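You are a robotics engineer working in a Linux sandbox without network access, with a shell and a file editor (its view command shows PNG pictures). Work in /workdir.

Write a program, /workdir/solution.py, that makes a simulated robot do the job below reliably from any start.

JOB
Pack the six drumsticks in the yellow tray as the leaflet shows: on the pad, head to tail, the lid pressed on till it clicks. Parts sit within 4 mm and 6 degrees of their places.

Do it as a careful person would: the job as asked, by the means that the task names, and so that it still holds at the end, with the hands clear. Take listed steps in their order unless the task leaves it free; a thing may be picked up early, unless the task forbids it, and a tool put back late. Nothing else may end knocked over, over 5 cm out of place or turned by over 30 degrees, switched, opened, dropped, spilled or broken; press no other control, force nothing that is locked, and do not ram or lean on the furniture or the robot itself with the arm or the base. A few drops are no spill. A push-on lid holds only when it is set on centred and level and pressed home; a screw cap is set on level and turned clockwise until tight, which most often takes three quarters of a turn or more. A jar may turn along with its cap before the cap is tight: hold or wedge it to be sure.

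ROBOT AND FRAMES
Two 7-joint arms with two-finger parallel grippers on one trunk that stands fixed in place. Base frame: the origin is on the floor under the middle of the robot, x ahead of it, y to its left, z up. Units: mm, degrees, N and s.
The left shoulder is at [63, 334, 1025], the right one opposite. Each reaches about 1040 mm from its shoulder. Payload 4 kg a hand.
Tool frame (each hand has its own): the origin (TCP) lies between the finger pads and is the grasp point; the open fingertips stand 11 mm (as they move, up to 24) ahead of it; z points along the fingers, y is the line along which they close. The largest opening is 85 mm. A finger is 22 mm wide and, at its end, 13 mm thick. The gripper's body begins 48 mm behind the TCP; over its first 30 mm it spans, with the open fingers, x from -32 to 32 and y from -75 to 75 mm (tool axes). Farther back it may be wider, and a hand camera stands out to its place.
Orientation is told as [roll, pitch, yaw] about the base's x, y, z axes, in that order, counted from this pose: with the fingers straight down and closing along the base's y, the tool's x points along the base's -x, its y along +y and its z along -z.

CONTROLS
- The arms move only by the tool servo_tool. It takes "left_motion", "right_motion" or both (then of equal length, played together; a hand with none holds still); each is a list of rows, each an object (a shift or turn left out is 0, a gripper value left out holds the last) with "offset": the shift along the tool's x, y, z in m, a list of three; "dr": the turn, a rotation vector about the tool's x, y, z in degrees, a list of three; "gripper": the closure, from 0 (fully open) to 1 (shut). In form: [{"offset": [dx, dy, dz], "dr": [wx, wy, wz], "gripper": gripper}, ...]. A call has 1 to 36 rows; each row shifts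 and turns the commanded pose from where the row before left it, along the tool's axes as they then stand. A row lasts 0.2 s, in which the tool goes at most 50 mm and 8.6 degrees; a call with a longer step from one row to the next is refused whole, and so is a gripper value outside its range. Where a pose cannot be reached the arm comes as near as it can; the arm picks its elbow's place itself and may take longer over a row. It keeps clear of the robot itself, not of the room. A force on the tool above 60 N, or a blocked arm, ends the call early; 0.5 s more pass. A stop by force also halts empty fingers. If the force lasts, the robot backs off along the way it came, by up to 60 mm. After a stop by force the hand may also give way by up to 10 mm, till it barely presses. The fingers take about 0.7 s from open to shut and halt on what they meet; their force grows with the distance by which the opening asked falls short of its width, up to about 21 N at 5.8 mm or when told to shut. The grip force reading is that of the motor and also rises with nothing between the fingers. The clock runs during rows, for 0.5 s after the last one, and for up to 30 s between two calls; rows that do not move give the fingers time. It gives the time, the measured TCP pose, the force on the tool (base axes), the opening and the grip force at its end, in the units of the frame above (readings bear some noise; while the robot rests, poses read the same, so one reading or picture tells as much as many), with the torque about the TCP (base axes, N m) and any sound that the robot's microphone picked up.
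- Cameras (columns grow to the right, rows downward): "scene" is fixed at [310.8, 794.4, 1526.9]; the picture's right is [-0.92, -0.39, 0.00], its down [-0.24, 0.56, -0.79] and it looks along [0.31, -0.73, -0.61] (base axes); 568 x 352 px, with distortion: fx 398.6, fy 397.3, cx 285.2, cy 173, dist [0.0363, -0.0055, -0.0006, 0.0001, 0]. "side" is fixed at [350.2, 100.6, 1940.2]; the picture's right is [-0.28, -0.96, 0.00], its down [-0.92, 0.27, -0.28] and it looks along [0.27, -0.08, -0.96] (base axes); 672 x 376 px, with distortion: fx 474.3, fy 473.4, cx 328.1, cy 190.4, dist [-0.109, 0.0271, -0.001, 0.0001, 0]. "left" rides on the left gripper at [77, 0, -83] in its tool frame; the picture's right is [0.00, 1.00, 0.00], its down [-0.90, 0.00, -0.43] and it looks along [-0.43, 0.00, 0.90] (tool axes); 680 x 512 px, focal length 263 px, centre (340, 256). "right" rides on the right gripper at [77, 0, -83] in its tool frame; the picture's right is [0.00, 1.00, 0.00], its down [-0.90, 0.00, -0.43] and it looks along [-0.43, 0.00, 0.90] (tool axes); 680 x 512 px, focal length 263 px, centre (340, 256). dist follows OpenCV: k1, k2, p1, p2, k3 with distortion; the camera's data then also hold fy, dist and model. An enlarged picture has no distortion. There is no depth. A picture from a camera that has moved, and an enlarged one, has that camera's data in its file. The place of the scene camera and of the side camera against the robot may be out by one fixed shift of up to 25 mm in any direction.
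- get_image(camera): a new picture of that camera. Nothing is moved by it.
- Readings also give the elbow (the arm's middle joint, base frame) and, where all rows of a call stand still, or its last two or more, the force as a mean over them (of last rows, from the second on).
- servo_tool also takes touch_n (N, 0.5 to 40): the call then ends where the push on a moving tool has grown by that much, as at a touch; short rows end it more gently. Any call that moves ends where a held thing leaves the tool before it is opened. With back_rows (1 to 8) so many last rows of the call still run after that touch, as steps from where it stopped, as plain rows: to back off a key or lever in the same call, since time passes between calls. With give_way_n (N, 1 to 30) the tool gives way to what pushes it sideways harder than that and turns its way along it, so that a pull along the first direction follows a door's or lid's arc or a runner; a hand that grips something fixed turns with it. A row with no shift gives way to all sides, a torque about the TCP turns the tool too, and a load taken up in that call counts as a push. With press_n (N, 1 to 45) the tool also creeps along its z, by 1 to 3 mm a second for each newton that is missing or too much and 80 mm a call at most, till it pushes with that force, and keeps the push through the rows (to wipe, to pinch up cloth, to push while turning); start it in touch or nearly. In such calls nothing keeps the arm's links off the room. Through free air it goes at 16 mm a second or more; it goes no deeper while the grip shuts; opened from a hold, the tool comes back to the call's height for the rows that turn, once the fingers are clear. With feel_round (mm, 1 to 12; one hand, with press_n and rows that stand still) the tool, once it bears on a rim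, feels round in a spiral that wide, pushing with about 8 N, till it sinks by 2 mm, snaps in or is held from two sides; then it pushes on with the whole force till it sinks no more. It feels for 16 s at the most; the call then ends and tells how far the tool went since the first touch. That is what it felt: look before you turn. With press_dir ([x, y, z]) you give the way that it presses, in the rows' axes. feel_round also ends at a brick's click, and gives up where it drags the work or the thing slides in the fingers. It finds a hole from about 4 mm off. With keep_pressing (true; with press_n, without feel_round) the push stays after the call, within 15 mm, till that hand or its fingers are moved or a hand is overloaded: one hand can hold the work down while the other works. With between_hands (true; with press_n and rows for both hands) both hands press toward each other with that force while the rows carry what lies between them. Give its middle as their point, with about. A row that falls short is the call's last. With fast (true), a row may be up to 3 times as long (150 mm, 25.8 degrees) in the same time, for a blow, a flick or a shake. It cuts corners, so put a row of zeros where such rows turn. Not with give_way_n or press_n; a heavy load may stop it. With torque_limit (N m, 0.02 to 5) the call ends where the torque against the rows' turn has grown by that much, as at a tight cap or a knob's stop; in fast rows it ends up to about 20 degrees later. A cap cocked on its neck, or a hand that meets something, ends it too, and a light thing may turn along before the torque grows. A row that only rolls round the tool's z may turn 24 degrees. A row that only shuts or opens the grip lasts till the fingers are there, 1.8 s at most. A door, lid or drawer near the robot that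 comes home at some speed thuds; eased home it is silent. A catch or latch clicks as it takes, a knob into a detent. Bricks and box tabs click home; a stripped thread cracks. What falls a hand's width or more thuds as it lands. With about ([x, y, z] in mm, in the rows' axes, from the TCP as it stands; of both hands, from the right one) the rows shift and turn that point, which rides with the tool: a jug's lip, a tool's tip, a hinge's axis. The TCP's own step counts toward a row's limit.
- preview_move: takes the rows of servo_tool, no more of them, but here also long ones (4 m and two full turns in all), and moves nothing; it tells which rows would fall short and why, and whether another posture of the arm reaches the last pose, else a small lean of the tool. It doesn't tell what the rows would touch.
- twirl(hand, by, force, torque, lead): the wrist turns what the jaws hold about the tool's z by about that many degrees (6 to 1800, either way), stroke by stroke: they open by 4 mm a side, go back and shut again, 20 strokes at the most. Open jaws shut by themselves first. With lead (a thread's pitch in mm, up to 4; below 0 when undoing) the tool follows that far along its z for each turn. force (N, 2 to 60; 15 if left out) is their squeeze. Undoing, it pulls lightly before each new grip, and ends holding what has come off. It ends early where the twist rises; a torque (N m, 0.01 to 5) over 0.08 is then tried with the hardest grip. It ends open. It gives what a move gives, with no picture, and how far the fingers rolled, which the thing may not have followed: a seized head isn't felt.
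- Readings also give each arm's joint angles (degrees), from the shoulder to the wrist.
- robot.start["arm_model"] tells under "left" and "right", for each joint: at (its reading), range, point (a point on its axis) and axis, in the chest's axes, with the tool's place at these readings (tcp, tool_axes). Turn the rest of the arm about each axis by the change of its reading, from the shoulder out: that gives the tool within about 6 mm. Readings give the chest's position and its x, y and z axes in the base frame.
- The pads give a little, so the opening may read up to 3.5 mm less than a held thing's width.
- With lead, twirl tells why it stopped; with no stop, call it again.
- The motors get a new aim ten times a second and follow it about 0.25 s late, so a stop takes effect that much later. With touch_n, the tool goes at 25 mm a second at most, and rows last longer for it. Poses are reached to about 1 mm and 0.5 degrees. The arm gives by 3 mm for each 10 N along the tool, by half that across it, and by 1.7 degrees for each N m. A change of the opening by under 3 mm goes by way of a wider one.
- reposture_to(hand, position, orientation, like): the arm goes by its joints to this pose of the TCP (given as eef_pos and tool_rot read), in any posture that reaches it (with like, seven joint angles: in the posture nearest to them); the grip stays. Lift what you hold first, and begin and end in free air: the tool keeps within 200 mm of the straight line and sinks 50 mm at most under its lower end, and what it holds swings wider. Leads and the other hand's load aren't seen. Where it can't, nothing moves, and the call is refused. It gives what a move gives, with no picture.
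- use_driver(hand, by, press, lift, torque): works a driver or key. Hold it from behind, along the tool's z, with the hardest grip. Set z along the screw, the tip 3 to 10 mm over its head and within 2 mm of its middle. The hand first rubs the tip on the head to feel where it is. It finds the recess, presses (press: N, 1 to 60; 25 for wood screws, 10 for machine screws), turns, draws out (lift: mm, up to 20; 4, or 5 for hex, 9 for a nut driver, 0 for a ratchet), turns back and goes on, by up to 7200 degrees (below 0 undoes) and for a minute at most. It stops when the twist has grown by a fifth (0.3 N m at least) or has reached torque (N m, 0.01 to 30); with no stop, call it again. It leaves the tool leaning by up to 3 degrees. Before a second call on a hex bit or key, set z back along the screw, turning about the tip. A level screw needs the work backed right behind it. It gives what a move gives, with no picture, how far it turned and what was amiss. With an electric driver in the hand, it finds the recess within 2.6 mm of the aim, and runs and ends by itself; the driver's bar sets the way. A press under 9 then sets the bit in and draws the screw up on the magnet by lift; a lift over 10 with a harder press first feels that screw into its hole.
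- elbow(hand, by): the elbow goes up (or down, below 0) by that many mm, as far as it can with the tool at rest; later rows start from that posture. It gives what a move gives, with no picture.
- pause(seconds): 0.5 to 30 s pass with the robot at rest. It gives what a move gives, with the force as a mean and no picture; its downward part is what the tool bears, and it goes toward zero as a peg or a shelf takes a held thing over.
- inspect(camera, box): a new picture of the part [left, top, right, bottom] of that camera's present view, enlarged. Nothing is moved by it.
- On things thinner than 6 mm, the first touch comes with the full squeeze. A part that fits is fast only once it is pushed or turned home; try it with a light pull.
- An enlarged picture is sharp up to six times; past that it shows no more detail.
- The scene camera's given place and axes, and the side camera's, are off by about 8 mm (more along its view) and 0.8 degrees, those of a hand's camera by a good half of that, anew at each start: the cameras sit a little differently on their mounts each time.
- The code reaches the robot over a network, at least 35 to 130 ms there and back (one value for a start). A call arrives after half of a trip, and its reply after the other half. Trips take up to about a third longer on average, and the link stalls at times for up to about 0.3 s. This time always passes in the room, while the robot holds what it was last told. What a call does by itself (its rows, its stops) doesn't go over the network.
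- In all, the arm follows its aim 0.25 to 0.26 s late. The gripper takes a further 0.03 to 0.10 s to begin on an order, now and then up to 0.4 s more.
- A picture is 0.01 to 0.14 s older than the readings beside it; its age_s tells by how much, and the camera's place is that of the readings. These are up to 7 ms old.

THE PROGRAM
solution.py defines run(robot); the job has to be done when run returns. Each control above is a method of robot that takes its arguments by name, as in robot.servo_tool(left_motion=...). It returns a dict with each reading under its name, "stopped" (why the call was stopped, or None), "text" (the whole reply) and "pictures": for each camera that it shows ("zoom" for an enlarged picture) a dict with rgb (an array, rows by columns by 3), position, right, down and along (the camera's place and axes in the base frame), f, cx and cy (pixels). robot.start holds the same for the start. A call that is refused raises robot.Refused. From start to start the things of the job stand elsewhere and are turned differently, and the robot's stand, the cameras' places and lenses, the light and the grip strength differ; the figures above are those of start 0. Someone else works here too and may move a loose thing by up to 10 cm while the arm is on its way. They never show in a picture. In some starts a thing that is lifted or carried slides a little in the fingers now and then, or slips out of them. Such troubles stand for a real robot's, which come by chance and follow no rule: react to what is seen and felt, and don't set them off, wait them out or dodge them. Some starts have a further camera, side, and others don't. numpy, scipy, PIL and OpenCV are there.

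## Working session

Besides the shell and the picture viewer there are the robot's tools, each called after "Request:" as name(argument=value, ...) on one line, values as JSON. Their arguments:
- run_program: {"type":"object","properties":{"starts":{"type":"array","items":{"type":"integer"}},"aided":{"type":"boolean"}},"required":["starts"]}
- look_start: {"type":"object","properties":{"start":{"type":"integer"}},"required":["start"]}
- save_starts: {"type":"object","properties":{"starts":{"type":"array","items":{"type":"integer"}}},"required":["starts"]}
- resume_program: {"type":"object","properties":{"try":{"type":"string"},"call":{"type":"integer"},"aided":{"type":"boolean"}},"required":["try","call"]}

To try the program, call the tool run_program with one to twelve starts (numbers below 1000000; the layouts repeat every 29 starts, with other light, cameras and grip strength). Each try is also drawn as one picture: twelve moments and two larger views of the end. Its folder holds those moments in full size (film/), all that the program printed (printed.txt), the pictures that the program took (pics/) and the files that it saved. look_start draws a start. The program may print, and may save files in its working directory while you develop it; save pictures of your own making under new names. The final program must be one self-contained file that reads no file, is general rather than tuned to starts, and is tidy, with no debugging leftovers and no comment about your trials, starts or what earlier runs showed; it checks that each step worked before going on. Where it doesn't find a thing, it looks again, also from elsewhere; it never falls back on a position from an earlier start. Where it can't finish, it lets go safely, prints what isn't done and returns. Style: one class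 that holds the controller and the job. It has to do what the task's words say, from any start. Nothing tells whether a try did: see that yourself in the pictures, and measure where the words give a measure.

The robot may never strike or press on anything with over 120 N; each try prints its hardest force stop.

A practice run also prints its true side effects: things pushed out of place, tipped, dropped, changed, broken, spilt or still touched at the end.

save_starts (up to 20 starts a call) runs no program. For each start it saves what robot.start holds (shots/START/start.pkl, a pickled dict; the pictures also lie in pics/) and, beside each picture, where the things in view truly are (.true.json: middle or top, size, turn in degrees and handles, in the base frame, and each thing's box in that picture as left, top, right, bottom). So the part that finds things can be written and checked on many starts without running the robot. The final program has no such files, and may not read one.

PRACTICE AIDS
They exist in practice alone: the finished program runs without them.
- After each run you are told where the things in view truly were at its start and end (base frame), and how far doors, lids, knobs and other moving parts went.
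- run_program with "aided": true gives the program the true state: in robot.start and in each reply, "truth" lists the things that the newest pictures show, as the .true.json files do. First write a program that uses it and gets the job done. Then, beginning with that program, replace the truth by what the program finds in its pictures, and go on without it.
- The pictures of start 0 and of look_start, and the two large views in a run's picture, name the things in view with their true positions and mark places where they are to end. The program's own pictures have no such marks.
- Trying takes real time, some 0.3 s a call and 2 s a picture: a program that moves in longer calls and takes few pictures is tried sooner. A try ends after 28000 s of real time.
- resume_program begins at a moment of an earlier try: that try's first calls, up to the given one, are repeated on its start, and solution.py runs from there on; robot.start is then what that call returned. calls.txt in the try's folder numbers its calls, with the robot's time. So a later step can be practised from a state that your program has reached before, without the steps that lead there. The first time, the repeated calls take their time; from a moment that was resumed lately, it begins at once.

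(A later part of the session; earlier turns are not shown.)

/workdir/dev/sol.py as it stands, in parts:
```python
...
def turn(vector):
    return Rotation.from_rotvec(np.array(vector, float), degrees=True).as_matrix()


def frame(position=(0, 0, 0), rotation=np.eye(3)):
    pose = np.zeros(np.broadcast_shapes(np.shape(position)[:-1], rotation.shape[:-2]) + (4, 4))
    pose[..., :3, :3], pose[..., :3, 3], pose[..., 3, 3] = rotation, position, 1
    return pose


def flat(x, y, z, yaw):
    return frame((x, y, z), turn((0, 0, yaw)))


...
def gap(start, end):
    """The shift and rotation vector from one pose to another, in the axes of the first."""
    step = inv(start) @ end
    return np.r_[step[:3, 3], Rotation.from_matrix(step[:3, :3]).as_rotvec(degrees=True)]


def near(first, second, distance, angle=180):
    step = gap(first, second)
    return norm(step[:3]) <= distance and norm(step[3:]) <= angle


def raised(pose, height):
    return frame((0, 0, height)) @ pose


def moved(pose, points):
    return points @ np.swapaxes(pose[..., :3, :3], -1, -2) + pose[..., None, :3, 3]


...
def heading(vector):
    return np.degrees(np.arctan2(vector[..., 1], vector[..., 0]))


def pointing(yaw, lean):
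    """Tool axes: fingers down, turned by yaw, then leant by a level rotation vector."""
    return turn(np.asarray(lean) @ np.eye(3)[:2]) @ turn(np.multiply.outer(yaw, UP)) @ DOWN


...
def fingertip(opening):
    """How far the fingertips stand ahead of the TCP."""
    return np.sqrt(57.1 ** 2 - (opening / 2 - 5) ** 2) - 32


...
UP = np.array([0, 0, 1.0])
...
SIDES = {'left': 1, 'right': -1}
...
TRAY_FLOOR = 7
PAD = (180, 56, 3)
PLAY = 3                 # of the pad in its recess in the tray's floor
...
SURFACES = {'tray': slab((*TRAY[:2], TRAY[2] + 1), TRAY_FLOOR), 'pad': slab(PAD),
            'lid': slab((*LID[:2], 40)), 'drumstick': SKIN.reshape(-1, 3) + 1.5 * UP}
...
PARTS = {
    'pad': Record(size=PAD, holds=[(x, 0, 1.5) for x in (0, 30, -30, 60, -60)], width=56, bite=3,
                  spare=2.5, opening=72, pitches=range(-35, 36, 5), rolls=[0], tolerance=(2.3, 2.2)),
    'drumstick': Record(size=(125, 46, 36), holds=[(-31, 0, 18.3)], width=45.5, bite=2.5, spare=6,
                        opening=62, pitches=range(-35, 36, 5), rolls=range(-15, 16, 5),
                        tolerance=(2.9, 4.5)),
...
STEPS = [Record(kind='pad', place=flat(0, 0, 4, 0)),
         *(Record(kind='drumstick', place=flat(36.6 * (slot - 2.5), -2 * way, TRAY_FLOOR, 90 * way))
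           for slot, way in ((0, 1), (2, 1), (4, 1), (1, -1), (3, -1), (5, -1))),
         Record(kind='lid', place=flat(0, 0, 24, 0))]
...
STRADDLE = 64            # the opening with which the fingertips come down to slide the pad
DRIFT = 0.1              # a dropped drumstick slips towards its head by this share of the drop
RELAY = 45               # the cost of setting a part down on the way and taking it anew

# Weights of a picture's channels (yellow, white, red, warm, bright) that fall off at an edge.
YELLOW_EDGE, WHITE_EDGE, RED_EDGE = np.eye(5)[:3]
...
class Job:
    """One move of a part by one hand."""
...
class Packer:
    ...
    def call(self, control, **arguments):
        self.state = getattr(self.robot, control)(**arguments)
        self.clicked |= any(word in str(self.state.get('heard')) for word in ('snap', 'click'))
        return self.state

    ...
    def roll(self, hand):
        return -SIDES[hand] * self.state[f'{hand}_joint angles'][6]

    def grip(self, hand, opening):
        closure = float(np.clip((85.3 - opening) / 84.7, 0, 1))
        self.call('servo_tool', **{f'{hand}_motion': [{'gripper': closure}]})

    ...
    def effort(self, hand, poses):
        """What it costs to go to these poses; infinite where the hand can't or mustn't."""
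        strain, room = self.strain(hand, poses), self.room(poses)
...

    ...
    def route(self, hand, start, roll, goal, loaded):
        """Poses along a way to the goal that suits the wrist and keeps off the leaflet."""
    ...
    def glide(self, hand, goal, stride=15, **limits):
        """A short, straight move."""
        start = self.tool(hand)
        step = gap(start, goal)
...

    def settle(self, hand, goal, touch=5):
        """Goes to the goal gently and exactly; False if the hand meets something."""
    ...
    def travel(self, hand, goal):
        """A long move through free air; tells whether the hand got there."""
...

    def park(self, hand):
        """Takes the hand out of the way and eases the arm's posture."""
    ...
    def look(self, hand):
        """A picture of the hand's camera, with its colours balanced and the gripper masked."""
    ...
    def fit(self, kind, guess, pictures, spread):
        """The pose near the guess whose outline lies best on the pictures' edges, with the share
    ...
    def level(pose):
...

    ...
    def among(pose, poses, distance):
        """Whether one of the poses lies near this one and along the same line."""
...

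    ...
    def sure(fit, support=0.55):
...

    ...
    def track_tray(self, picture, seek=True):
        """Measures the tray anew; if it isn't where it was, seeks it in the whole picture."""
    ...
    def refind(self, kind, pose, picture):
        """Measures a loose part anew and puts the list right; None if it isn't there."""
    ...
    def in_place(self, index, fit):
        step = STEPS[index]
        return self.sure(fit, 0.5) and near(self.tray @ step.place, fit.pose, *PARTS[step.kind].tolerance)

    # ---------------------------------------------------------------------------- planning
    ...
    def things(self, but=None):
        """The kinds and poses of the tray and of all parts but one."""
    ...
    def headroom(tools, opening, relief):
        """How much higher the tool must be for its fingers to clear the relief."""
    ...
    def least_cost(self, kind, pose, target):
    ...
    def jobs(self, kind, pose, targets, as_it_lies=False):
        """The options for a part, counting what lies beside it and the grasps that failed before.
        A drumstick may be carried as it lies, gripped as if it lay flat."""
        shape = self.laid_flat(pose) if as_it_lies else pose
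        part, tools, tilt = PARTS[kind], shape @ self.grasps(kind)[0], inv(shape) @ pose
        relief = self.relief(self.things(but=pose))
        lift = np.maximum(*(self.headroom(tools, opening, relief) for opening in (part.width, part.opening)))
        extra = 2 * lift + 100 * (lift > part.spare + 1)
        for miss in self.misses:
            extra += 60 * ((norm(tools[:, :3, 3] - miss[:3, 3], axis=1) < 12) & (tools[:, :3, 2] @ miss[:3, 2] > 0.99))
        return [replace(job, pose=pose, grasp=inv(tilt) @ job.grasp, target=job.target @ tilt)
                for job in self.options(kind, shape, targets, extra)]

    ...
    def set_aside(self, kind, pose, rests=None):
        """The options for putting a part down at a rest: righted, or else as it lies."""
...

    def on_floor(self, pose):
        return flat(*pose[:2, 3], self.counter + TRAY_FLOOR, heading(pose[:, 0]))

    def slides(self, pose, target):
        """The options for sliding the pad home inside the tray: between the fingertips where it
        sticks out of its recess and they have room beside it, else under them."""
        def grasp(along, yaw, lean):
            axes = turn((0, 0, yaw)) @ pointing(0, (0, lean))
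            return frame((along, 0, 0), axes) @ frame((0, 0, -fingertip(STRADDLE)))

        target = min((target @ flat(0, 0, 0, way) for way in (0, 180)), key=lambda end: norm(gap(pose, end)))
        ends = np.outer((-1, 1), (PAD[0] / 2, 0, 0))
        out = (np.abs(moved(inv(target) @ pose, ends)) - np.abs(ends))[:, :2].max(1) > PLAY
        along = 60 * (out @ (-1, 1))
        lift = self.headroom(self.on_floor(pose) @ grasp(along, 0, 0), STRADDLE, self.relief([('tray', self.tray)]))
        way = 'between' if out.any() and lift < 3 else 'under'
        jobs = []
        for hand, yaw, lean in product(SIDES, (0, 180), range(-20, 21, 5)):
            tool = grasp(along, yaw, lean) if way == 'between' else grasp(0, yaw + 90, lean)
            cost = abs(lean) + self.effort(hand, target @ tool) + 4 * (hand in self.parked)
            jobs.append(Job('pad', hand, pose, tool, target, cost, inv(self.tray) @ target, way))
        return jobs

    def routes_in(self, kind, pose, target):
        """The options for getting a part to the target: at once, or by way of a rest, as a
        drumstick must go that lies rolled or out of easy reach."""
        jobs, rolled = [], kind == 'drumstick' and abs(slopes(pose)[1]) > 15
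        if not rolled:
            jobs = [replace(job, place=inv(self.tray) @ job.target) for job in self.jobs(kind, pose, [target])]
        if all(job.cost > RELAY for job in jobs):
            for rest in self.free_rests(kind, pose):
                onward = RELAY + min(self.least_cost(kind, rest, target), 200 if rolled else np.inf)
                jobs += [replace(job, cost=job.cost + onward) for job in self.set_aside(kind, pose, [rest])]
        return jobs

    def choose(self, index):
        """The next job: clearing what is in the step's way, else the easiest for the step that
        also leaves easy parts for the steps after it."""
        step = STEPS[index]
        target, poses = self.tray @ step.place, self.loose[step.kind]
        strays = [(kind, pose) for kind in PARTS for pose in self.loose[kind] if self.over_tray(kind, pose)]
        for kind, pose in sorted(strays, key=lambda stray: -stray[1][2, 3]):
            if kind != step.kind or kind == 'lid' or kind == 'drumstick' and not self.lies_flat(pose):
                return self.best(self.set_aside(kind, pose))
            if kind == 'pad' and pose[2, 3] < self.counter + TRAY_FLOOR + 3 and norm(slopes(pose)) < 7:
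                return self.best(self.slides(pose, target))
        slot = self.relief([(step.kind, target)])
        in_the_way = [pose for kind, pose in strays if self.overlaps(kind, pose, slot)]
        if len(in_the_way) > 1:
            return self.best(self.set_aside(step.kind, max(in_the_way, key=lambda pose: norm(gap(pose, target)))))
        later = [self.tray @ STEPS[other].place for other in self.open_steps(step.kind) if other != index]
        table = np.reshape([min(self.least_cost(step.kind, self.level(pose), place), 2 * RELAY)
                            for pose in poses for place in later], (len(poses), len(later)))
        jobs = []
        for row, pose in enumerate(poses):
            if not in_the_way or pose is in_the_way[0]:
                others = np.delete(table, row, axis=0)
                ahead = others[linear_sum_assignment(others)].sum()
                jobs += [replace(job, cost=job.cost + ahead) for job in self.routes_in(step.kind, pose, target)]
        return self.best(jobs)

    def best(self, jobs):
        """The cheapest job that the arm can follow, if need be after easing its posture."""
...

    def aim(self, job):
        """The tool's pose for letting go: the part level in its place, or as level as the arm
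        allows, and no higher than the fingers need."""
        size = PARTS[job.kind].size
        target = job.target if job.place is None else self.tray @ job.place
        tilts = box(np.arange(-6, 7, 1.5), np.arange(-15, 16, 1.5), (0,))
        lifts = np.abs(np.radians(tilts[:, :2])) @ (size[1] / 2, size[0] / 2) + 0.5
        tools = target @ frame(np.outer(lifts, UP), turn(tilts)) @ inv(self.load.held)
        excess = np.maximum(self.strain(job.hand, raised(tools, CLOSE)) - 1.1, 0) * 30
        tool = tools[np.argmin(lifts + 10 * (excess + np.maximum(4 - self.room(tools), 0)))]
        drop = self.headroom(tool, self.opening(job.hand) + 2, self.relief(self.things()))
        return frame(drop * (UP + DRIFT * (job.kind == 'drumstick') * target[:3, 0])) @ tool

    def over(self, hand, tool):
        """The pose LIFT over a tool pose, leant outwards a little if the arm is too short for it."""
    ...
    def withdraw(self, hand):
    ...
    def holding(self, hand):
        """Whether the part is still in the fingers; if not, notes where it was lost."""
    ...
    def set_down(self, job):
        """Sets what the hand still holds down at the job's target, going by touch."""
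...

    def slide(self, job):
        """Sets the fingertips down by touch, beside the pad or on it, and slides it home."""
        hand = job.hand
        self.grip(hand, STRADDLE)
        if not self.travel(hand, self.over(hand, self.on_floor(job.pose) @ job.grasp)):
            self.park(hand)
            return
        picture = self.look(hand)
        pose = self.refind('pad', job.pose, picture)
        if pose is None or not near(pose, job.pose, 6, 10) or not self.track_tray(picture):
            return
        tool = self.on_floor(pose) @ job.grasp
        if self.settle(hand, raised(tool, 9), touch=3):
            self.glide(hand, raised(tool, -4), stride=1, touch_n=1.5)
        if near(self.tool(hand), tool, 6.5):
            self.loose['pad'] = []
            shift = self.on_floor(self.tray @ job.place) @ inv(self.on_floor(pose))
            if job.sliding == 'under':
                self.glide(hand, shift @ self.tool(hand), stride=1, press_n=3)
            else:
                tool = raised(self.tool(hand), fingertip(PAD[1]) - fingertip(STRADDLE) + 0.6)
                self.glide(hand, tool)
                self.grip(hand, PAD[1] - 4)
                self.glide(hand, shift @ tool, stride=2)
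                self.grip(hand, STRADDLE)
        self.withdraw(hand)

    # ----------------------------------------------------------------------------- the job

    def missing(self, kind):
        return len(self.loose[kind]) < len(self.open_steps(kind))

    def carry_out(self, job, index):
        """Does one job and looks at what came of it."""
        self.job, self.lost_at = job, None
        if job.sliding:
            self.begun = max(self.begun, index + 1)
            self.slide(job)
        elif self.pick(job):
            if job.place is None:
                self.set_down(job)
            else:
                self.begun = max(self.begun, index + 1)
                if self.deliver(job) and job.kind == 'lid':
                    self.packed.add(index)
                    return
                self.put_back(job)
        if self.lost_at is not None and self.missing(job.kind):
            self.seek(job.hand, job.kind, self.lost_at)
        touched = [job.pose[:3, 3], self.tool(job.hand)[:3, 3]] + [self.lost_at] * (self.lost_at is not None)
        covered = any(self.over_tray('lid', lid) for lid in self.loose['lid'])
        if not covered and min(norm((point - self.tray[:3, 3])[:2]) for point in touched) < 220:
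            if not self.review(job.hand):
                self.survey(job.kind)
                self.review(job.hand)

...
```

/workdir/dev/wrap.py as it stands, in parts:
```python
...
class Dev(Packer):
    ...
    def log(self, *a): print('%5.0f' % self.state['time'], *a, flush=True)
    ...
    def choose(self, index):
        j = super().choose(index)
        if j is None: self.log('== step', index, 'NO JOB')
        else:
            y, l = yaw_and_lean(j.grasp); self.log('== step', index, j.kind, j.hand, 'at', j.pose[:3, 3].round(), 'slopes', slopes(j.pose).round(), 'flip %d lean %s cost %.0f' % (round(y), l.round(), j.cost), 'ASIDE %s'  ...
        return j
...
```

View /workdir/view/a.png

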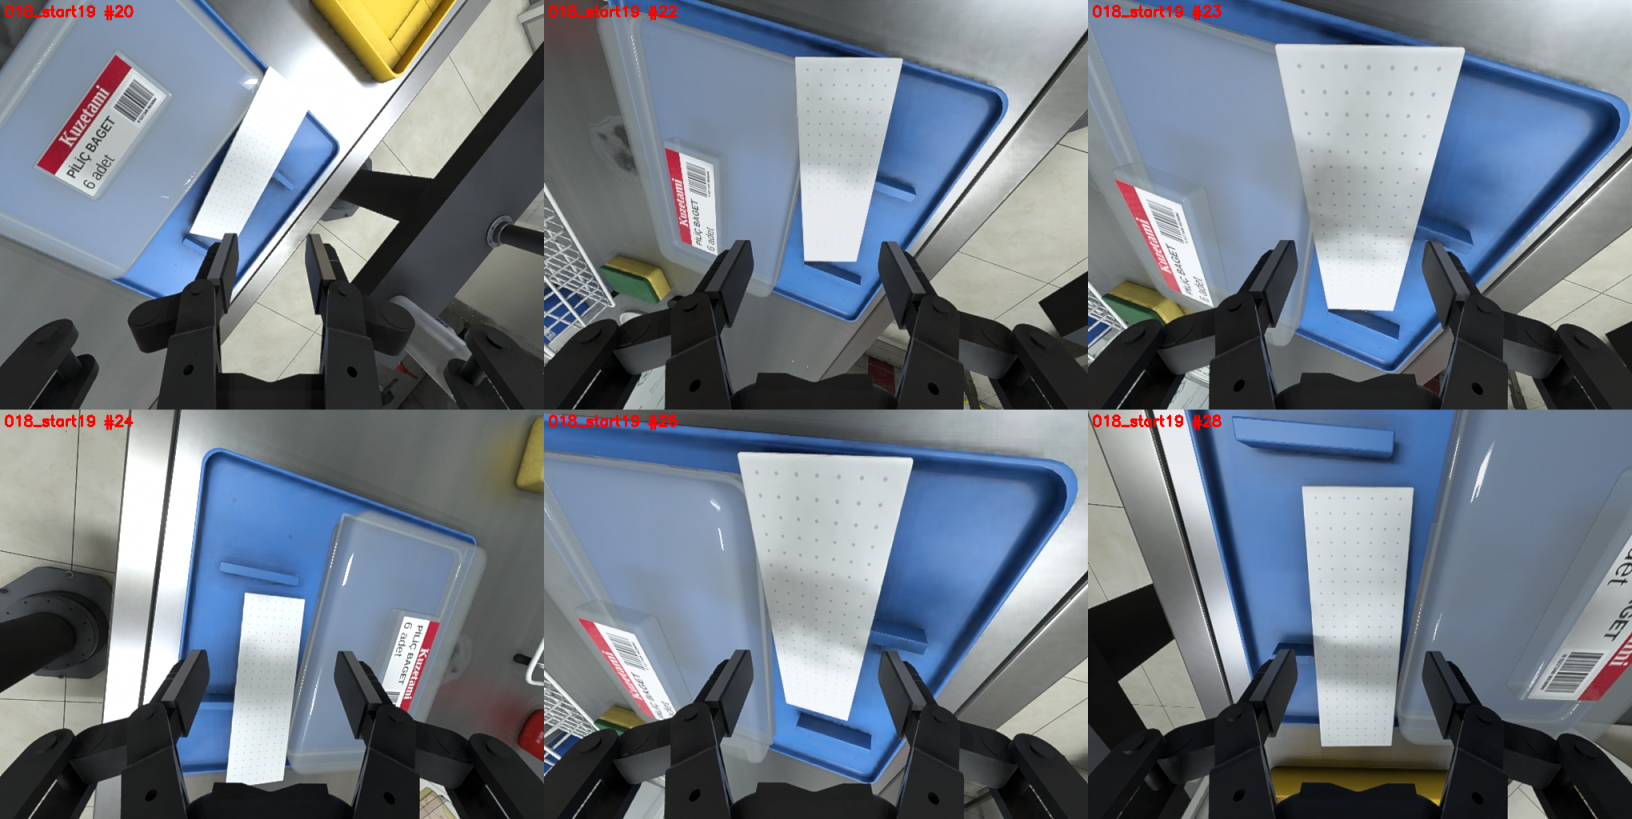

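```bash
cd /workdir; for r in 018_start14 018_start11 014_start1 016_start13; do echo $r; grep -B5 -A3 'STOP.*left the tool' runs/$r/log.txt | cut -c1-150; done; grep -n 'left the tool' runs/018_start19/calls.txt | cut -c1-600 | head -3
```

```text
018_start14
  108     #18 refind pad sup 0.99 view 1.00 moved [ 1.  -0.3  0.1  0.  -0.1  0.1] true-err [ 1.3 -0.4  0.1  0.  -0.1  0.1] tilt 0
  114     #19 refind pad sup 0.99 view 0.79 moved [ 0.6 -0.1  0.4 -0.  -0.   0. ] true-err [ 1.8 -0.5  0.5 -0.  -0.   0.1] tilt 0
  117   pick True w 55.8 39.3
  120     #20 check_load pad sup 0.98 view 0.68 moved [ 0.2  0.4 -0.   0.  -0.1  0.3] true-err [ 0.4 -0.3  0.3 -0.2  0.1 -0.1] tilt 0
  120     #20 track_tray tray sup 0.98 view 0.63 moved [ 0.3 -0.3  0.1 -0.   0.  -0.1] true-err [ 0.1  0.3 -0.5 -0.   0.  -0.2] tilt 0
  125   STOP stopped in row 7 (left hand): the held thing left the tool; the commanded p [ 0.3 -0.7  0.6] [0.4, 0.1, 0.9]
  125   LOWER failed
  126   PLACE failed
  126 SEEK pad [640.  28. 860.]
018_start11
  102 == step 0 pad left at [557. 375. 858.] slopes [ 0. -1.] flip 0 lean [ 0. -0.] cost 1 
  102 CASE 0 10 0
  122     #18 refind pad sup 0.99 view 1.00 moved [-0.   0.4 -0.6 -0.  -0.  -0. ] true-err [-0.3  0.5  0.4 -0.  -0.   0. ] tilt 0
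  128     #19 refind pad sup 0.99 view 0.79 moved [ 0.2 -0.  -0.3  0.  -0.2  0. ] true-err [-0.2  0.4  0.1  0.  -0.2  0. ] tilt 0
  131   pick True w 56.0 23.2
  132   STOP stopped in row 6 (left hand): the held thing left the tool; the commanded p [-46.8 239.7   9. ] [0.2, -0.7, 0.8]
  132 TRAVEL failed left [622.   41.2 927.3] [237.2  58.1  10.1   0.2  -0.2 -66.5] [1.0, 33.7, -6.8, 81.2, 3.9, 65.1, 56.9] stopped in row 6 (left han
  132   PLACE failed
  132 SEEK pad [575. 281. 917.]
014_start1
  142     #21 check_load pad sup 0.99 view 0.90 moved [ 0.  -0.  -0.1  0.1 -0.  -0.1] true-err [-0.1 -0.8 -0.3 -0.1  0.2 -0.1] tilt 0
  142     #21 track_tray tray sup 0.84 view 0.49 moved [-10.8   0.1  -0.6   0.    0.1   0. ] true-err [-10.2  -0.7  -0.9   0.    0.1   0.3] tilt 0
  142   LOWER failed
  144     #22 check_load pad sup 0.99 view 0.90 moved [-0.   0.1  0.   0.  -0.1 -0. ] true-err [ 0.6 -0.4 -0.2  0.1 -0.2  0.5] tilt 0
  144     #22 track_tray tray sup 0.98 view 0.62 moved [10.6  0.4 -0.3 -0.  -0.  -0.1] true-err [ 0.4 -0.3 -0.6 -0.  -0.   0.2] tilt 0
  148   STOP stopped in row 7 (left hand): the held thing left the tool; the commanded p [-0.7 -0.2  2.7] [0.0, 0.0, -0.3]
  148   LOWER failed
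  150   PLACE failed
  150 SEEK pad [629. 102. 862.]
--
  260   review #44 [0, 1] (0.90 0.3 -0.6 0.4 0.0 -0.0)
  260   truly (0.0 0.0 -0.5 0.0) (0.0 -0.7 0.0 0.0)
  260 == step 2 drumstick right at [ 711. -108.  844.] slopes [ 1. -0.] flip 0 lean [ 0. 20.] cost 80 
  265     #45 refind drumstick sup 0.92 view 1.00 moved [ 0.5 -0.3 -0.4  0.   0.2  0.1] true-err [-0.7 -0.9 -0.   0.   0.2  0.2] tilt 0
  271     #46 refind drumstick sup 0.86 view 0.92 moved [-0.  -0.1 -0.2  0.   0.   0. ] true-err [-0.7 -1.  -0.2  0.   0.   0.2] tilt 0
  276   STOP stopped in row 6 (right hand): the held thing left the tool; the commanded  [ 0.3 -0.2 -1.1] [0.6, 0.1, 0.3]
  276   pick True w 0.2 23.6
  276   PLACE failed
  276 SEEK drumstick [ 711. -108.  903.]
016_start13
  168     #24 refind drumstick sup 0.91 view 1.00 moved [-0.6  0.5 -0.5 -0.  -0.  -0.1] true-err [ 0.4 -1.5  0.7 -0.  -0.   0.1] tilt 0
  172     #25 refind drumstick sup 0.89 view 1.00 moved [-0.1  0.  -0.1  0.  -0.1  0.2] true-err [ 0.4 -1.5  0.6  0.  -0.1  0.3] tilt 0
  175   pick True w 45.3 27.9
  178     #26 check_load drumstick sup 0.82 view 0.86 moved [-1.   0.1 -1.6  0.  -0.8  0.4] true-err [ 0.6 -0.8  2.1  0.2 -0.6 -0. ] tilt 2
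  178     #26 track_tray tray sup 0.96 view 0.64 moved [ 0.2  0.2 -0.  -0.   0.   0. ] true-err [-0.1  2.2 -0.1 -0.   0.   0.5] tilt 0
  182   STOP stopped in row 6 (right hand): the held thing left the tool; the commanded  [ 0.3 -0.3 10.3] [0.6, -0.3, 0.6]
  182   LOWER failed
  183   PLACE failed
  183 SEEK drumstick [594. -52. 875.]
```

```bash
cd /workdir/dev; python3 - <<'EOF'
s=open('sol.py').read()
old=s[s.index("    def on_floor(self, pose):"):s.index("    def routes_in(")]
new='''    def on_floor(self, pose):
        return flat(*pose[:2, 3], self.counter + TRAY_FLOOR, heading(pose[:, 0]))

    @staticmethod
    def jut(pose, place):
        """How far each end of the pad sticks out of a place, sideways or lengthways."""
        ends = np.outer((-1, 1), (PAD[0] / 2, 0, 0))
        return (np.abs(moved(inv(place) @ pose, ends)) - np.abs(ends))[:, :2].max(1)

    @staticmethod
    def standing_on(point, yaw, lean):
        """The tool's pose with its fingertips at this point, on either side of it."""
        return frame(point, turn((0, 0, yaw)) @ pointing(0, (0, lean))) @ frame((0, 0, -fingertip(STRADDLE)))

    def slides(self, pose, target, along=None):
        """The options for sliding the pad: under the fingertips or, this far along it, between them."""
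        jobs = []
        for hand, yaw, lean in product(SIDES, (0, 180), range(-20, 21, 5)):
            if along is None:
                way, grasp = 'under', self.standing_on(PAD[2] * UP, yaw + 90, lean)
            else:
                way, grasp = 'between', self.standing_on((along, 0, 0), yaw, lean)
            cost = abs(lean) + self.effort(hand, target @ grasp) + 4 * (hand in self.parked)
            jobs.append(Job('pad', hand, pose, grasp, target, cost, sliding=way))
        return jobs

    def slides_home(self, pose, target):
        """The options for the pad inside the tray, where it lies too flat to be lifted: it goes
        between the fingertips where it sticks out of its recess and they have room beside it."""
        target = min((target @ flat(0, 0, 0, way) for way in (0, 180)), key=lambda end: norm(gap(pose, end)))
        out = self.jut(pose, target) > PLAY
        along = 60 * (out @ (-1, 1))
        tool = self.on_floor(pose) @ self.standing_on((along, 0, 0), 0, 0)
        between = out.any() and self.headroom(tool, STRADDLE, self.relief([('tray', self.tray)])) < 3
        return [replace(job, place=inv(self.tray) @ target)
                for job in self.slides(pose, target, along if between else None)]

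    def slides_clear(self, pose):
        """The options for drawing the pad away from what leaves the fingers no room beside it."""
        relief = self.relief(self.things(but=pose))
        ends = [frame(side * 25 * self.level(pose)[:3, 1]) @ pose for side in (1, -1)]
        end = min(ends, key=lambda end: (relief(moved(end, SURFACES['pad'])).mean(), norm((end - self.tray)[:2, 3])))
        return [replace(job, cost=job.cost + BLOCKED - 15) for job in self.slides(pose, end)]

'''
s=s.replace(old,new)
s=s.replace("return self.best(self.slides(pose, target))","return self.best(self.slides_home(pose, target))")
s=s.replace("""                jobs += [replace(job, cost=job.cost + onward) for job in self.set_aside(kind, pose, [rest])]
        return jobs
""","""                jobs += [replace(job, cost=job.cost + onward) for job in self.set_aside(kind, pose, [rest])]
        if kind == 'pad' and not self.among(pose, self.rests[kind], 10) and self.rests[kind]:
            jobs += self.slides_clear(pose)
        return jobs
""")
s=s.replace("""        extra = 2 * lift + 100 * (lift > part.spare + 1)
        for miss in self.misses:
            extra += 60 * ((norm(tools[:, :3, 3] - miss[:3, 3], axis=1) < 12) & (tools[:, :3, 2] @ miss[:3, 2] > 0.99))
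""","""        extra = 2 * lift + BLOCKED * (lift > part.spare + 1)
        for miss in self.misses:
            same_spot = norm(tools[:, :3, 3] - miss[:3, 3], axis=1) < 15
            extra += same_spot * np.where(tools[:, :3, 2] @ miss[:3, 2] > 0.99, 60, 35 * (kind == 'pad'))
""")
s=s.replace("RELAY = 45               # the cost of setting a part down on the way and taking it anew\n","RELAY = 45               # the cost of setting a part down on the way and taking it anew\nBLOCKED = 100            # the cost of a grasp for which the fingers seem to have no room\n")
s=s.replace("spare=2.5, opening=72,","spare=2.5, opening=65,")
s=s.replace("""        step = STEPS[index]
        return self.sure(fit, 0.5) and near(self.tray @ step.place, fit.pose, *PARTS[step.kind].tolerance)
""","""        kind, place = STEPS[index].kind, self.tray @ STEPS[index].place
        return (self.sure(fit, 0.5) and near(place, fit.pose, *PARTS[kind].tolerance)
                and (kind != 'pad' or self.jut(fit.pose, place).max() < PLAY - 0.4))
""")
old=s[s.index("    def slide(self, job):"):s.index("    # ----------------------------------------------------------------------------- the job")]
new='''    def slide(self, job):
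        """Sets the fingertips down by touch, beside the pad or on it, and slides it."""
        def stand(pose):
            return (pose if job.sliding == 'under' else self.on_floor(pose)) @ job.grasp

        hand = job.hand
        self.grip(hand, STRADDLE)
        if not self.travel(hand, self.over(hand, stand(job.pose))):
            self.park(hand)
            return
        picture = self.look(hand)
        pose = self.refind('pad', job.pose, picture)
        if pose is None or not near(pose, job.pose, 6, 10) or job.place is not None and not self.track_tray(picture):
            return
        if self.settle(hand, raised(stand(pose), 9), touch=3):
            self.glide(hand, raised(stand(pose), -5), stride=1, touch_n=1.5)
        shift = self.on_floor(self.target(job)) @ inv(self.on_floor(pose))
        if job.sliding == 'under':
            self.glide(hand, shift @ self.tool(hand), stride=1, press_n=3)
        elif near(self.tool(hand), stand(pose), 6.5):
            tool = raised(self.tool(hand), fingertip(PAD[1]) - fingertip(STRADDLE) + 0.6)
            self.glide(hand, tool)
            self.grip(hand, PAD[1] - 4)
            self.glide(hand, raised(tool, 1.3))
            self.glide(hand, shift @ raised(tool, 1.3), stride=2)
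            self.grip(hand, STRADDLE)
        self.withdraw(hand)
        self.loose['pad'] = []
        if job.place is None:
            self.refind('pad', shift @ pose, self.look(hand))

'''
s=s.replace(old,new)
s=s.replace("""    def aim(self, job):""","""    def target(self, job):
        return job.target if job.place is None else self.tray @ job.place

    def aim(self, job):""")
s=s.replace("""        size = PARTS[job.kind].size
        target = job.target if job.place is None else self.tray @ job.place
""","""        size, target = PARTS[job.kind].size, self.target(job)
""")
s=s.replace("""        if job.sliding:
            self.begun = max(self.begun, index + 1)
            self.slide(job)
""","""        if job.sliding:
            self.begun = max(self.begun, 1)
            self.slide(job)
""")
open('sol.py','w').write(s)
w=open('wrap.py').read()
w=w.replace("'ASIDE %s' % j.target[:3, 3].round() if j.place is None else 'SLIDE %s %s' % (j.sliding, j.grasp[:3, 3].round()) if j.sliding else ''","'SLIDE %s %s' % (j.sliding, j.target[:3, 3].round()) if j.sliding else 'ASIDE %s' % j.target[:3, 3].round() if j.place is None else ''")
open('wrap.py','w').write(w)
EOF
grep -n "def choose" -A28 sol.py | head -5; python3 t9.py 018_start19:20 014_start1:1 >/dev/null; cat t9.py
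```

```text
1041:    def choose(self, index):
1042-        """The next job: clearing what is in the step's way, else the easiest for the step that
1043-        also leaves easy parts for the steps after it."""
1044-        step = STEPS[index]
1045-        target, poses = self.tray @ step.place, self.loose[step.kind]
import sys
exec(open('off.py').read())
ims=[]
for a in sys.argv[1:]:
    run,ns=a.split(':')
    P,meta=load(run)
    for n in map(int,ns.split(',')):
        im=cv2.imdecode(meta[n]['png'],1)[...,::-1].copy(); cv2.putText(im,'%s #%d'%(run,n),(5,20),0,0.6,(0,0,255),2); ims.append(im)
sheet(ims,cols=2 if len(ims)<=4 else 3,sc=1 if len(ims)<=4 else 0.8)
```

```bash
cd /workdir/dev; python3 - <<'EOF'
s=open('sol.py').read()
s=s.replace("""        if kind == 'pad' and not self.among(pose, self.rests[kind], 10) and self.rests[kind]:
            jobs += self.slides_clear(pose)
        return jobs
""","""        return jobs
""")
s=s.replace("""            jobs = [replace(job, place=inv(self.tray) @ job.target) for job in self.jobs(kind, pose, [target])]
""","""            jobs = [replace(job, place=inv(self.tray) @ job.target) for job in self.jobs(kind, pose, [target])]
        if kind == 'pad' and jobs and min(job.cost for job in jobs) > self.least_cost(kind, pose, target) + 55:
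            return jobs + self.slides_clear(pose)
""")
s=s.replace("""        return [replace(job, cost=job.cost + BLOCKED - 15) for job in self.slides(pose, end)]
""","""        return self.slides(pose, end)
""")
s=s.replace("""            same_spot = norm(tools[:, :3, 3] - miss[:3, 3], axis=1) < 15
            extra += same_spot * np.where(tools[:, :3, 2] @ miss[:3, 2] > 0.99, 60, 35 * (kind == 'pad'))
""","""            apart = norm(tools[:, :3, 3] - miss[:3, 3], axis=1)
            extra += 60 * (apart < 40 if kind == 'pad' else (apart < 12) & (tools[:, :3, 2] @ miss[:3, 2] > 0.99))
""")
s=s.replace("BLOCKED * (lift","100 * (lift").replace("BLOCKED = 100            # the cost of a grasp for which the fingers seem to have no room\n","")
s=s.replace("""        self.loose['pad'] = []
        if job.place is None:""","""        self.loose['pad'], self.misses = [], []
        if job.place is None:""")
open('sol.py','w').write(s)
EOF
cat > e4.py <<'EOF'

KIND = 'pad'; TRIALS = 7
class Exp(Dev):
    trial = 0; dropped = False; n = 0
    def where(self):
        T = {t['name']: t for t in self.robot.last.get('truth') or []}
        return ' '.join('%s %s' % (k[:4], np.round(T[k]['centre']).astype(int).tolist() + [int(T[k]['yaw']), int(T[k]['tilt'])]) for k in ('white soaker pad', 'blue parts tray', 'yellow meat tray') if k in T)
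    def choose(self, index):
        if index > 0: self.log('RESULT packed after', self.n); raise SystemError('done')
        self.n += self.dropped
        if self.n > 9: self.log('RESULT gave up', self.where()); raise SystemError('gave up')
        if self.n == 1: self.log('RESULT fell', self.where())
        return super().choose(index)
    def deliver(self, job):
        if self.dropped and self.holding(job.hand):
            self.log('RESULT held again after', self.n); self.dropped = False; self.n = 0; self.trial += 1
            if self.trial < TRIALS:
                self.misses = []; self.set_down(replace(job, target=self.rests['pad'][0], place=None)); return False
        if self.trial < TRIALS and self.holding(job.hand):
            hand = job.hand; poses = self.route(hand, self.tool(hand), self.roll(hand), self.over(hand, self.aim(job)), self.load)
            n = min(len(poses), max(2, int(round(len(poses) * self.dice.uniform(0.15, 0.55 + 0.09 * self.trial)))))
            rows = self.rows(self.tool(hand), poses)[:n]; rows[n - 2]['gripper'] = 0.15
            self.call('servo_tool', **{hand + '_motion': rows}); self.log('  INJECTED slip', n, 'of', len(poses))
            self.grip(hand, 41); self.dropped = True
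        return super().deliver(job)
Dev = Exp
EOF
cd ..; cat dev/sol.py dev/wrap.py dev/e4.py > solution.py; python3 -c "import solution"
```

```text
(no output)
```

Request:
run_program(starts=[19,24,25,26,27,11], aided=true)

```text
start 19: the program ran to its end; ended at 611 s after 404 calls; force stops 0; side effects: none; picture: runs/019_start19/film.png
truly, at the start (base frame, mm): yellow meat tray middle [632.0, 32.0, 855.0], turned 2.0 degrees; white soaker pad middle [557.0, 325.0, 859.0], turned -90.0 degrees; chicken drumstick middle [530.0, -110.0, 858.0], turned 176.0 degrees; chicken drumstick middle [545.0, -226.0, 862.0], turned -110.0 degrees; chicken drumstick middle [604.0, -517.0, 858.0], turned -19.0 degrees; chicken drumstick middle [710.0, -209.0, 862.0], turned -174.0 degrees; chicken drumstick middle [708.0, -297.0, 862.0], turned 9.0 degrees; chicken drumstick middle [709.0, -384.0, 862.0], turned -6.0 degrees; clear pack lid middle [692.0, 325.0, 867.0], turned -90.0 degrees; steel chicken tray middle [642.0, -295.0, 846.0], turned -90.0 degrees
truly, at the end (base frame, mm): yellow meat tray middle [634.0, 11.0, 855.0], turned 0.0 degrees; white soaker pad middle [635.0, 12.0, 845.0], turned -179.0 degrees; chicken drumstick middle [530.0, -110.0, 858.0], turned 176.0 degrees; chicken drumstick middle [545.0, -226.0, 862.0], turned -110.0 degrees; chicken drumstick middle [604.0, -517.0, 858.0], turned -19.0 degrees; chicken drumstick middle [710.0, -209.0, 862.0], turned -174.0 degrees; chicken drumstick middle [708.0, -297.0, 862.0], turned 9.0 degrees; chicken drumstick middle [709.0, -384.0, 862.0], turned -6.0 degrees; clear pack lid middle [705.0, 324.0, 867.0], turned -89.0 degrees; drumstick pack leaflet middle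 [888.0, -12.0, 973.0], turned -92.0 degrees; blue parts tray middle [655.0, 324.0, 849.0], turned -89.0 degrees; steel chicken tray middle [642.0, -295.0, 846.0], turned -90.0 degrees; measuring jug middle [1060.0, 80.0, 912.0], turned -90.0 degrees
== step 23 left the tool 1 INJECTED 6 SLIDE 4 SEEK 7 pick False 7 failed 7 | SystemError: done real 1069

start 24: the program ran to its end; ended at 624 s after 412 calls; force stops 0; side effects: none; picture: runs/019_start24/film.png
truly, at the start (base frame, mm): yellow meat tray middle [639.0, 57.0, 855.0], turned -70.0 degrees; white soaker pad middle [557.0, 375.0, 859.0], turned -90.0 degrees; chicken drumstick middle [576.0, -157.0, 862.0], turned 7.0 degrees; chicken drumstick middle [574.0, -245.0, 862.0], turned -12.0 degrees; chicken drumstick middle [578.0, -332.0, 862.0], turned 176.0 degrees; chicken drumstick middle [710.0, -159.0, 862.0], turned -174.0 degrees; chicken drumstick middle [708.0, -247.0, 862.0], turned 9.0 degrees; chicken drumstick middle [610.0, -482.0, 858.0], turned -35.0 degrees; clear pack lid middle [692.0, 375.0, 867.0], turned -90.0 degrees; steel chicken tray middle [642.0, -245.0, 846.0], turned -90.0 degrees; blue parts tray middle [642.0, 375.0, 849.0], turned -90.0 degrees
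truly, at the end (base frame, mm): yellow meat tray middle [638.0, 56.0, 855.0], turned -70.0 degrees; white soaker pad middle [638.0, 57.0, 845.0], turned -70.0 degrees; chicken drumstick middle [576.0, -157.0, 862.0], turned 7.0 degrees; chicken drumstick middle [574.0, -245.0, 862.0], turned -12.0 degrees; chicken drumstick middle [578.0, -332.0, 862.0], turned 176.0 degrees; chicken drumstick middle [710.0, -159.0, 862.0], turned -174.0 degrees; chicken drumstick middle [708.0, -247.0, 862.0], turned 9.0 degrees; chicken drumstick middle [610.0, -482.0, 858.0], turned -35.0 degrees; clear pack lid middle [698.0, 376.0, 867.0], turned -90.0 degrees; steel chicken tray middle [642.0, -245.0, 846.0], turned -90.0 degrees; drumstick pack leaflet middle [883.0, 40.0, 973.0], turned -90.0 degrees; blue parts tray middle [647.0, 375.0, 849.0], turned -90.0 degrees
truly, parts that move: bucket handle turns from 93 (shut) to -93 (open) degrees: 93 at the start, 93 to 93 on the way, 93 at the end
== step 19 left the tool 2 INJECTED 7 SEEK 9 pick False 4 failed 8 | SystemError: done real 1085

start 25: the program ran to its end; ended at 582 s after 359 calls; force stops 0; side effects: none; picture: runs/019_start25/film.png
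truly, at the start (base frame, mm): yellow meat tray middle [621.0, 82.0, 855.0], turned 23.0 degrees; white soaker pad middle [557.0, 375.0, 859.0], turned -90.0 degrees; chicken drumstick middle [576.0, -157.0, 862.0], turned 7.0 degrees; chicken drumstick middle [574.0, -245.0, 862.0], turned -12.0 degrees; chicken drumstick middle [578.0, -332.0, 862.0], turned 176.0 degrees; chicken drumstick middle [710.0, -159.0, 862.0], turned -174.0 degrees; chicken drumstick middle [708.0, -247.0, 862.0], turned 9.0 degrees; chicken drumstick middle [709.0, -334.0, 862.0], turned -6.0 degrees; clear pack lid middle [692.0, 375.0, 867.0], turned -90.0 degrees; steel chicken tray middle [642.0, -245.0, 846.0], turned -90.0 degrees; blue parts tray middle [642.0, 375.0, 849.0], turned -90.0 degrees
truly, at the end (base frame, mm): yellow meat tray middle [621.0, 82.0, 855.0], turned 23.0 degrees; white soaker pad middle [621.0, 82.0, 845.0], turned 24.0 degrees; chicken drumstick middle [576.0, -157.0, 862.0], turned 7.0 degrees; chicken drumstick middle [574.0, -245.0, 862.0], turned -12.0 degrees; chicken drumstick middle [578.0, -332.0, 862.0], turned 176.0 degrees; chicken drumstick middle [710.0, -159.0, 862.0], turned -174.0 degrees; chicken drumstick middle [708.0, -247.0, 862.0], turned 9.0 degrees; chicken drumstick middle [709.0, -334.0, 862.0], turned -6.0 degrees; clear pack lid middle [692.0, 375.0, 867.0], turned -90.0 degrees; drumstick pack leaflet middle [882.0, 40.0, 973.0], turned -90.0 degrees; steel chicken tray middle [642.0, -245.0, 846.0], turned -90.0 degrees; blue parts tray middle [642.0, 375.0, 849.0], turned -90.0 degrees; measuring jug middle [1060.0, 130.0, 912.0], turned -90.0 degrees
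== step 18 INJECTED 7 SEEK 7 pick False 4 failed 8 | SystemError: done real 1030

start 26: the program ran to its end; ended at 513 s after 332 calls; force stops 0; side effects: none; picture: runs/019_start26/film.png
truly, at the start (base frame, mm): yellow meat tray middle [667.0, 170.0, 855.0], turned 152.0 degrees; white soaker pad middle [607.0, 475.0, 859.0], turned -90.0 degrees; chicken drumstick middle [626.0, -57.0, 862.0], turned 7.0 degrees; chicken drumstick middle [624.0, -145.0, 862.0], turned -12.0 degrees; chicken drumstick middle [628.0, -232.0, 862.0], turned 176.0 degrees; chicken drumstick middle [760.0, -59.0, 862.0], turned -174.0 degrees; chicken drumstick middle [758.0, -147.0, 862.0], turned 9.0 degrees; chicken drumstick middle [759.0, -234.0, 862.0], turned -6.0 degrees; clear pack lid middle [742.0, 475.0, 867.0], turned -90.0 degrees
truly, at the end (base frame, mm): yellow meat tray middle [668.0, 165.0, 855.0], turned 151.0 degrees; white soaker pad middle [667.0, 166.0, 845.0], turned -29.0 degrees; chicken drumstick middle [626.0, -57.0, 862.0], turned 7.0 degrees; chicken drumstick middle [624.0, -145.0, 862.0], turned -12.0 degrees; chicken drumstick middle [628.0, -232.0, 862.0], turned 176.0 degrees; chicken drumstick middle [760.0, -59.0, 862.0], turned -174.0 degrees; chicken drumstick middle [758.0, -147.0, 862.0], turned 9.0 degrees; chicken drumstick middle [759.0, -234.0, 862.0], turned -6.0 degrees; clear pack lid middle [742.0, 475.0, 867.0], turned -90.0 degrees; drumstick pack leaflet middle [932.0, 140.0, 973.0], turned -90.0 degrees; blue parts tray middle [692.0, 475.0, 849.0], turned -90.0 degrees; steel chicken tray middle [692.0, -145.0, 846.0], turned -90.0 degrees; measuring jug middle [1110.0, 230.0, 912.0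], turned -90.0 degrees
== step 16 INJECTED 7 SLIDE 3 SEEK 7 failed 7 | SystemError: done real 923

start 27: the program ran to its end; ended at 415 s after 284 calls; force stops 0; side effects: none; picture: runs/019_start27/film.png
truly, at the start (base frame, mm): yellow meat tray middle [608.0, 53.0, 855.0], turned -4.0 degrees; white soaker pad middle [552.0, 344.0, 859.0], turned -91.0 degrees; chicken drumstick middle [576.0, -207.0, 862.0], turned 7.0 degrees; chicken drumstick middle [574.0, -295.0, 862.0], turned -12.0 degrees; chicken drumstick middle [591.0, -512.0, 858.0], turned -144.0 degrees; chicken drumstick middle [710.0, -209.0, 862.0], turned -174.0 degrees; chicken drumstick middle [708.0, -297.0, 862.0], turned 9.0 degrees; chicken drumstick middle [709.0, -384.0, 862.0], turned -6.0 degrees; clear pack lid middle [687.0, 342.0, 867.0], turned -91.0 degrees; steel chicken tray middle [642.0, -295.0, 846.0], turned -90.0 degrees
truly, at the end (base frame, mm): yellow meat tray middle [608.0, 53.0, 855.0], turned -4.0 degrees; white soaker pad middle [553.0, 344.0, 859.0], turned -91.0 degrees; chicken drumstick middle [576.0, -207.0, 862.0], turned 7.0 degrees; chicken drumstick middle [574.0, -295.0, 862.0], turned -12.0 degrees; chicken drumstick middle [591.0, -512.0, 858.0], turned -144.0 degrees; chicken drumstick middle [710.0, -209.0, 862.0], turned -174.0 degrees; chicken drumstick middle [708.0, -297.0, 862.0], turned 9.0 degrees; chicken drumstick middle [709.0, -384.0, 862.0], turned -6.0 degrees; clear pack lid middle [701.0, 338.0, 867.0], turned -87.0 degrees; blue parts tray middle [645.0, 336.0, 849.0], turned -88.0 degrees; steel chicken tray middle [642.0, -295.0, 846.0], turned -90.0 degrees
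== step 45 INJECTED 1 SLIDE 19 SEEK 1 pick False 24 failed 2 | Not finished: too many tries failed. Still to do: pad, drumstick, drumstick, dru real 700

start 11: the program ran to its end; ended at 669 s after 411 calls; force stops 0; side effects: none; picture: runs/019_start11/film.png
truly, at the start (base frame, mm): yellow meat tray middle [622.0, 31.0, 855.0], turned 1.0 degrees; white soaker pad middle [557.0, 375.0, 859.0], turned -90.0 degrees; chicken drumstick middle [576.0, -157.0, 862.0], turned 7.0 degrees; chicken drumstick middle [574.0, -245.0, 862.0], turned -12.0 degrees; chicken drumstick middle [578.0, -332.0, 862.0], turned 176.0 degrees; chicken drumstick middle [710.0, -159.0, 862.0], turned -174.0 degrees; chicken drumstick middle [708.0, -247.0, 862.0], turned 9.0 degrees; chicken drumstick middle [623.0, -440.0, 858.0], turned -8.0 degrees; clear pack lid middle [692.0, 375.0, 867.0], turned -90.0 degrees; steel chicken tray middle [642.0, -245.0, 846.0], turned -90.0 degrees; blue parts tray middle [642.0, 375.0, 849.0], turned -90.0 degrees
truly, at the end (base frame, mm): yellow meat tray middle [624.0, 24.0, 855.0], turned 0.0 degrees; white soaker pad middle [624.0, 25.0, 845.0], turned -180.0 degrees; chicken drumstick middle [576.0, -157.0, 862.0], turned 7.0 degrees; chicken drumstick middle [574.0, -245.0, 862.0], turned -12.0 degrees; chicken drumstick middle [578.0, -332.0, 862.0], turned 176.0 degrees; chicken drumstick middle [710.0, -159.0, 862.0], turned -174.0 degrees; chicken drumstick middle [708.0, -247.0, 862.0], turned 9.0 degrees; chicken drumstick middle [623.0, -440.0, 858.0], turned -8.0 degrees; clear pack lid middle [696.0, 380.0, 867.0], turned -89.0 degrees; drumstick pack leaflet middle [882.0, 40.0, 973.0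], turned -90.0 degrees; blue parts tray middle [645.0, 379.0, 849.0], turned -89.0 degrees; steel chicken tray middle [642.0, -245.0, 846.0], turned -90.0 degrees; measuring jug middle [1060.0, 130.0, 912.0], turned -90.0 degrees
== step 20 INJECTED 7 SLIDE 5 SEEK 7 pick False 2 failed 12 | SystemError: done real 1112
```

```bash
cd /workdir; for r in runs/019_*; do echo $r; grep -e RESULT -e SLIDE -e SURVEY -e Error $r/log.txt | sed -e 's/RESULT //' -e 's/== step.*SLIDE/SLIDE/' -e 's/, /,/g' | tr -s ' ' | cut -c1-110; done
```

```text
runs/019_start11
 142 fell whit [578,265,867,-113,17] blue [642,375,849,-90,0] yell [622,31,855,1,0]
 166 SLIDE under [554. 269. 862.]
 208 SLIDE under [553. 268. 862.]
 253 held again after 5
 294 fell whit [578,239,865,-123,19] blue [642,375,849,-90,0] yell [622,31,855,1,0]
 312 held again after 1
 354 fell whit [583,225,852,-48,7] blue [642,375,849,-90,0] yell [622,31,855,1,0]
 368 held again after 1
 410 fell whit [562,327,859,-102,8] blue [643,377,849,-90,0] yell [622,31,855,1,0]
 429 held again after 1
 478 fell whit [602,149,859,-151,15] blue [642,376,849,-90,0] yell [622,31,855,1,0]
 493 held again after 1
 535 fell whit [569,323,859,-76,8] blue [642,376,849,-90,0] yell [622,31,855,1,0]
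 554 held again after 1
 587 fell whit [621,50,849,-164,4] blue [645,379,849,-89,0] yell [622,31,855,1,0]
 587 SLIDE between [622. 31. 844.]
 618 SLIDE between [623. 29. 844.]
 646 SLIDE between [623. 27. 844.]
 668 packed after 3
 if index > 0: self.log('packed after',self.n); raise SystemError('done')
SystemError: done
runs/019_start19
 160 fell whit [572,285,857,-100,7] blue [642,325,849,-90,0] yell [632,32,855,2,0]
 174 held again after 1
 209 fell whit [573,275,865,-102,9] blue [644,325,849,-90,0] yell [632,32,855,2,0]
 225 SLIDE under [550. 280. 863.]
 230 SLIDE under [559. 279. 857.]
 263 held again after 4
 304 fell whit [583,216,866,-120,14] blue [655,324,849,-89,0] yell [632,32,855,2,0]
 316 held again after 1
 360 fell whit [607,130,874,-149,4] blue [655,324,849,-89,0] yell [632,32,855,2,0]
 408 held again after 3
 479 fell whit [611,154,861,-42,11] blue [655,324,849,-89,0] yell [634,28,855,2,0]
 493 held again after 1
 541 fell whit [624,72,862,-165,21] blue [655,324,849,-89,0] yell [634,28,855,2,0]
 560 SLIDE under [635. 30. 844.]
 586 SLIDE between [635. 11. 844.]
 611 packed after 3
 if index > 0: self.log('packed after',self.n); raise SystemError('done')
SystemError: done
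runs/019_start24
 133 fell whit [585,268,856,-84,5] blue [642,375,849,-90,0] yell [639,57,855,-70,0]
 148 held again after 1
 185 fell whit [559,375,859,-90,0] blue [642,375,849,-90,0] yell [639,57,855,-70,0]
 202 held again after 1
 242 fell whit [607,177,872,-78,6] blue [642,375,849,-90,0] yell [639,57,855,-70,0]
 303 held again after 4
 351 fell whit [608,179,872,-78,6] blue [642,375,849,-90,0] yell [639,57,855,-70,0]
 412 held again after 3
 461 fell whit [611,174,872,-77,6] blue [642,375,849,-90,0] yell [639,57,855,-70,0]
 477 held again after 1
 523 fell whit [529,243,853,-9,0] blue [647,375,849,-90,0] yell [639,57,855,-70,0]
 537 held again after 1
 585 fell whit [574,298,858,-86,5] blue [647,375,849,-90,0] yell [639,57,855,-70,0]
 602 held again after 1
 624 packed after 0
 if index > 0: self.log('packed after',self.n); raise SystemError('done')
SystemError: done
runs/019_start25
 148 fell whit [573,301,867,-106,16] blue [642,375,849,-90,0] yell [621,82,855,23,0]
 180 held again after 2
 243 fell whit [567,331,858,-101,8] blue [642,375,849,-90,0] yell [621,82,855,23,0]
 262 held again after 1
 307 fell whit [583,239,866,-119,21] blue [642,375,849,-90,0] yell [621,82,855,23,0]
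 327 held again after 1
 375 fell whit [560,337,857,-96,7] blue [642,375,849,-90,0] yell [621,82,855,23,0]
 392 held again after 1
 436 fell whit [593,205,876,-128,3] blue [642,375,849,-90,0] yell [621,82,855,23,0]
 449 held again after 1
 492 fell whit [564,342,859,-97,0] blue [642,375,849,-90,0] yell [621,82,855,23,0]
 506 held again after 1
 549 fell whit [582,249,866,-115,20] blue [642,375,849,-90,0] yell [621,82,855,23,0]
 561 held again after 1
 582 packed after 0
 if index > 0: self.log('packed after',self.n); raise SystemError('done')
SystemError: done
runs/019_start26
 137 fell whit [614,453,859,-85,0] blue [692,475,849,-90,0] yell [667,170,855,152,0]
 151 held again after 1
 189 fell whit [624,381,869,-126,13] blue [692,475,849,-90,0] yell [667,170,855,152,0]
 202 held again after 1
 237 fell whit [609,476,859,-92,0] blue [692,475,849,-90,0] yell [667,170,855,152,0]
 250 held again after 1
 277 fell whit [605,475,859,-90,0] blue [692,475,849,-90,0] yell [667,170,855,152,0]
 294 held again after 1
 333 fell whit [652,232,871,175,0] blue [692,475,849,-90,0] yell [667,170,855,152,0]
 345 held again after 1
 394 fell whit [649,285,866,-50,16] blue [692,475,849,-90,0] yell [667,170,855,152,0]
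 412 held again after 1
 456 fell whit [660,203,849,-34,0] blue [692,475,849,-90,0] yell [667,170,855,152,0]
 456 SLIDE under [668. 169. 844.]
 467 SLIDE under [668. 168. 844.]
 491 SLIDE between [669. 164. 844.]
 513 packed after 3
 if index > 0: self.log('packed after',self.n); raise SystemError('done')
SystemError: done
runs/019_start27
 146 fell whit [568,258,868,-118,14] blue [637,343,849,-91,0] yell [608,53,855,-4,0]
 184 held again after 2
 234 SLIDE under [571. 342. 885.]
 244 SLIDE under [572. 340. 883.]
 253 SLIDE under [573. 340. 884.]
 262 SLIDE under [573. 340. 883.]
 271 SLIDE under [573. 340. 883.]
 280 SLIDE under [572. 340. 884.]
 290 SLIDE under [573. 339. 883.]
 299 SLIDE under [572. 340. 883.]
 308 SLIDE under [573. 340. 883.]
 317 SLIDE under [572. 340. 883.]
 326 SLIDE under [572. 340. 883.]
 335 SLIDE under [573. 340. 883.]
 344 SLIDE under [573. 340. 883.]
 354 SLIDE under [573. 340. 883.]
 363 SLIDE under [573. 340. 883.]
 372 SLIDE under [573. 339. 883.]
 381 SLIDE under [572. 340. 883.]
 390 SLIDE under [572. 339. 884.]
 400 SLIDE under [573. 340. 883.]
```

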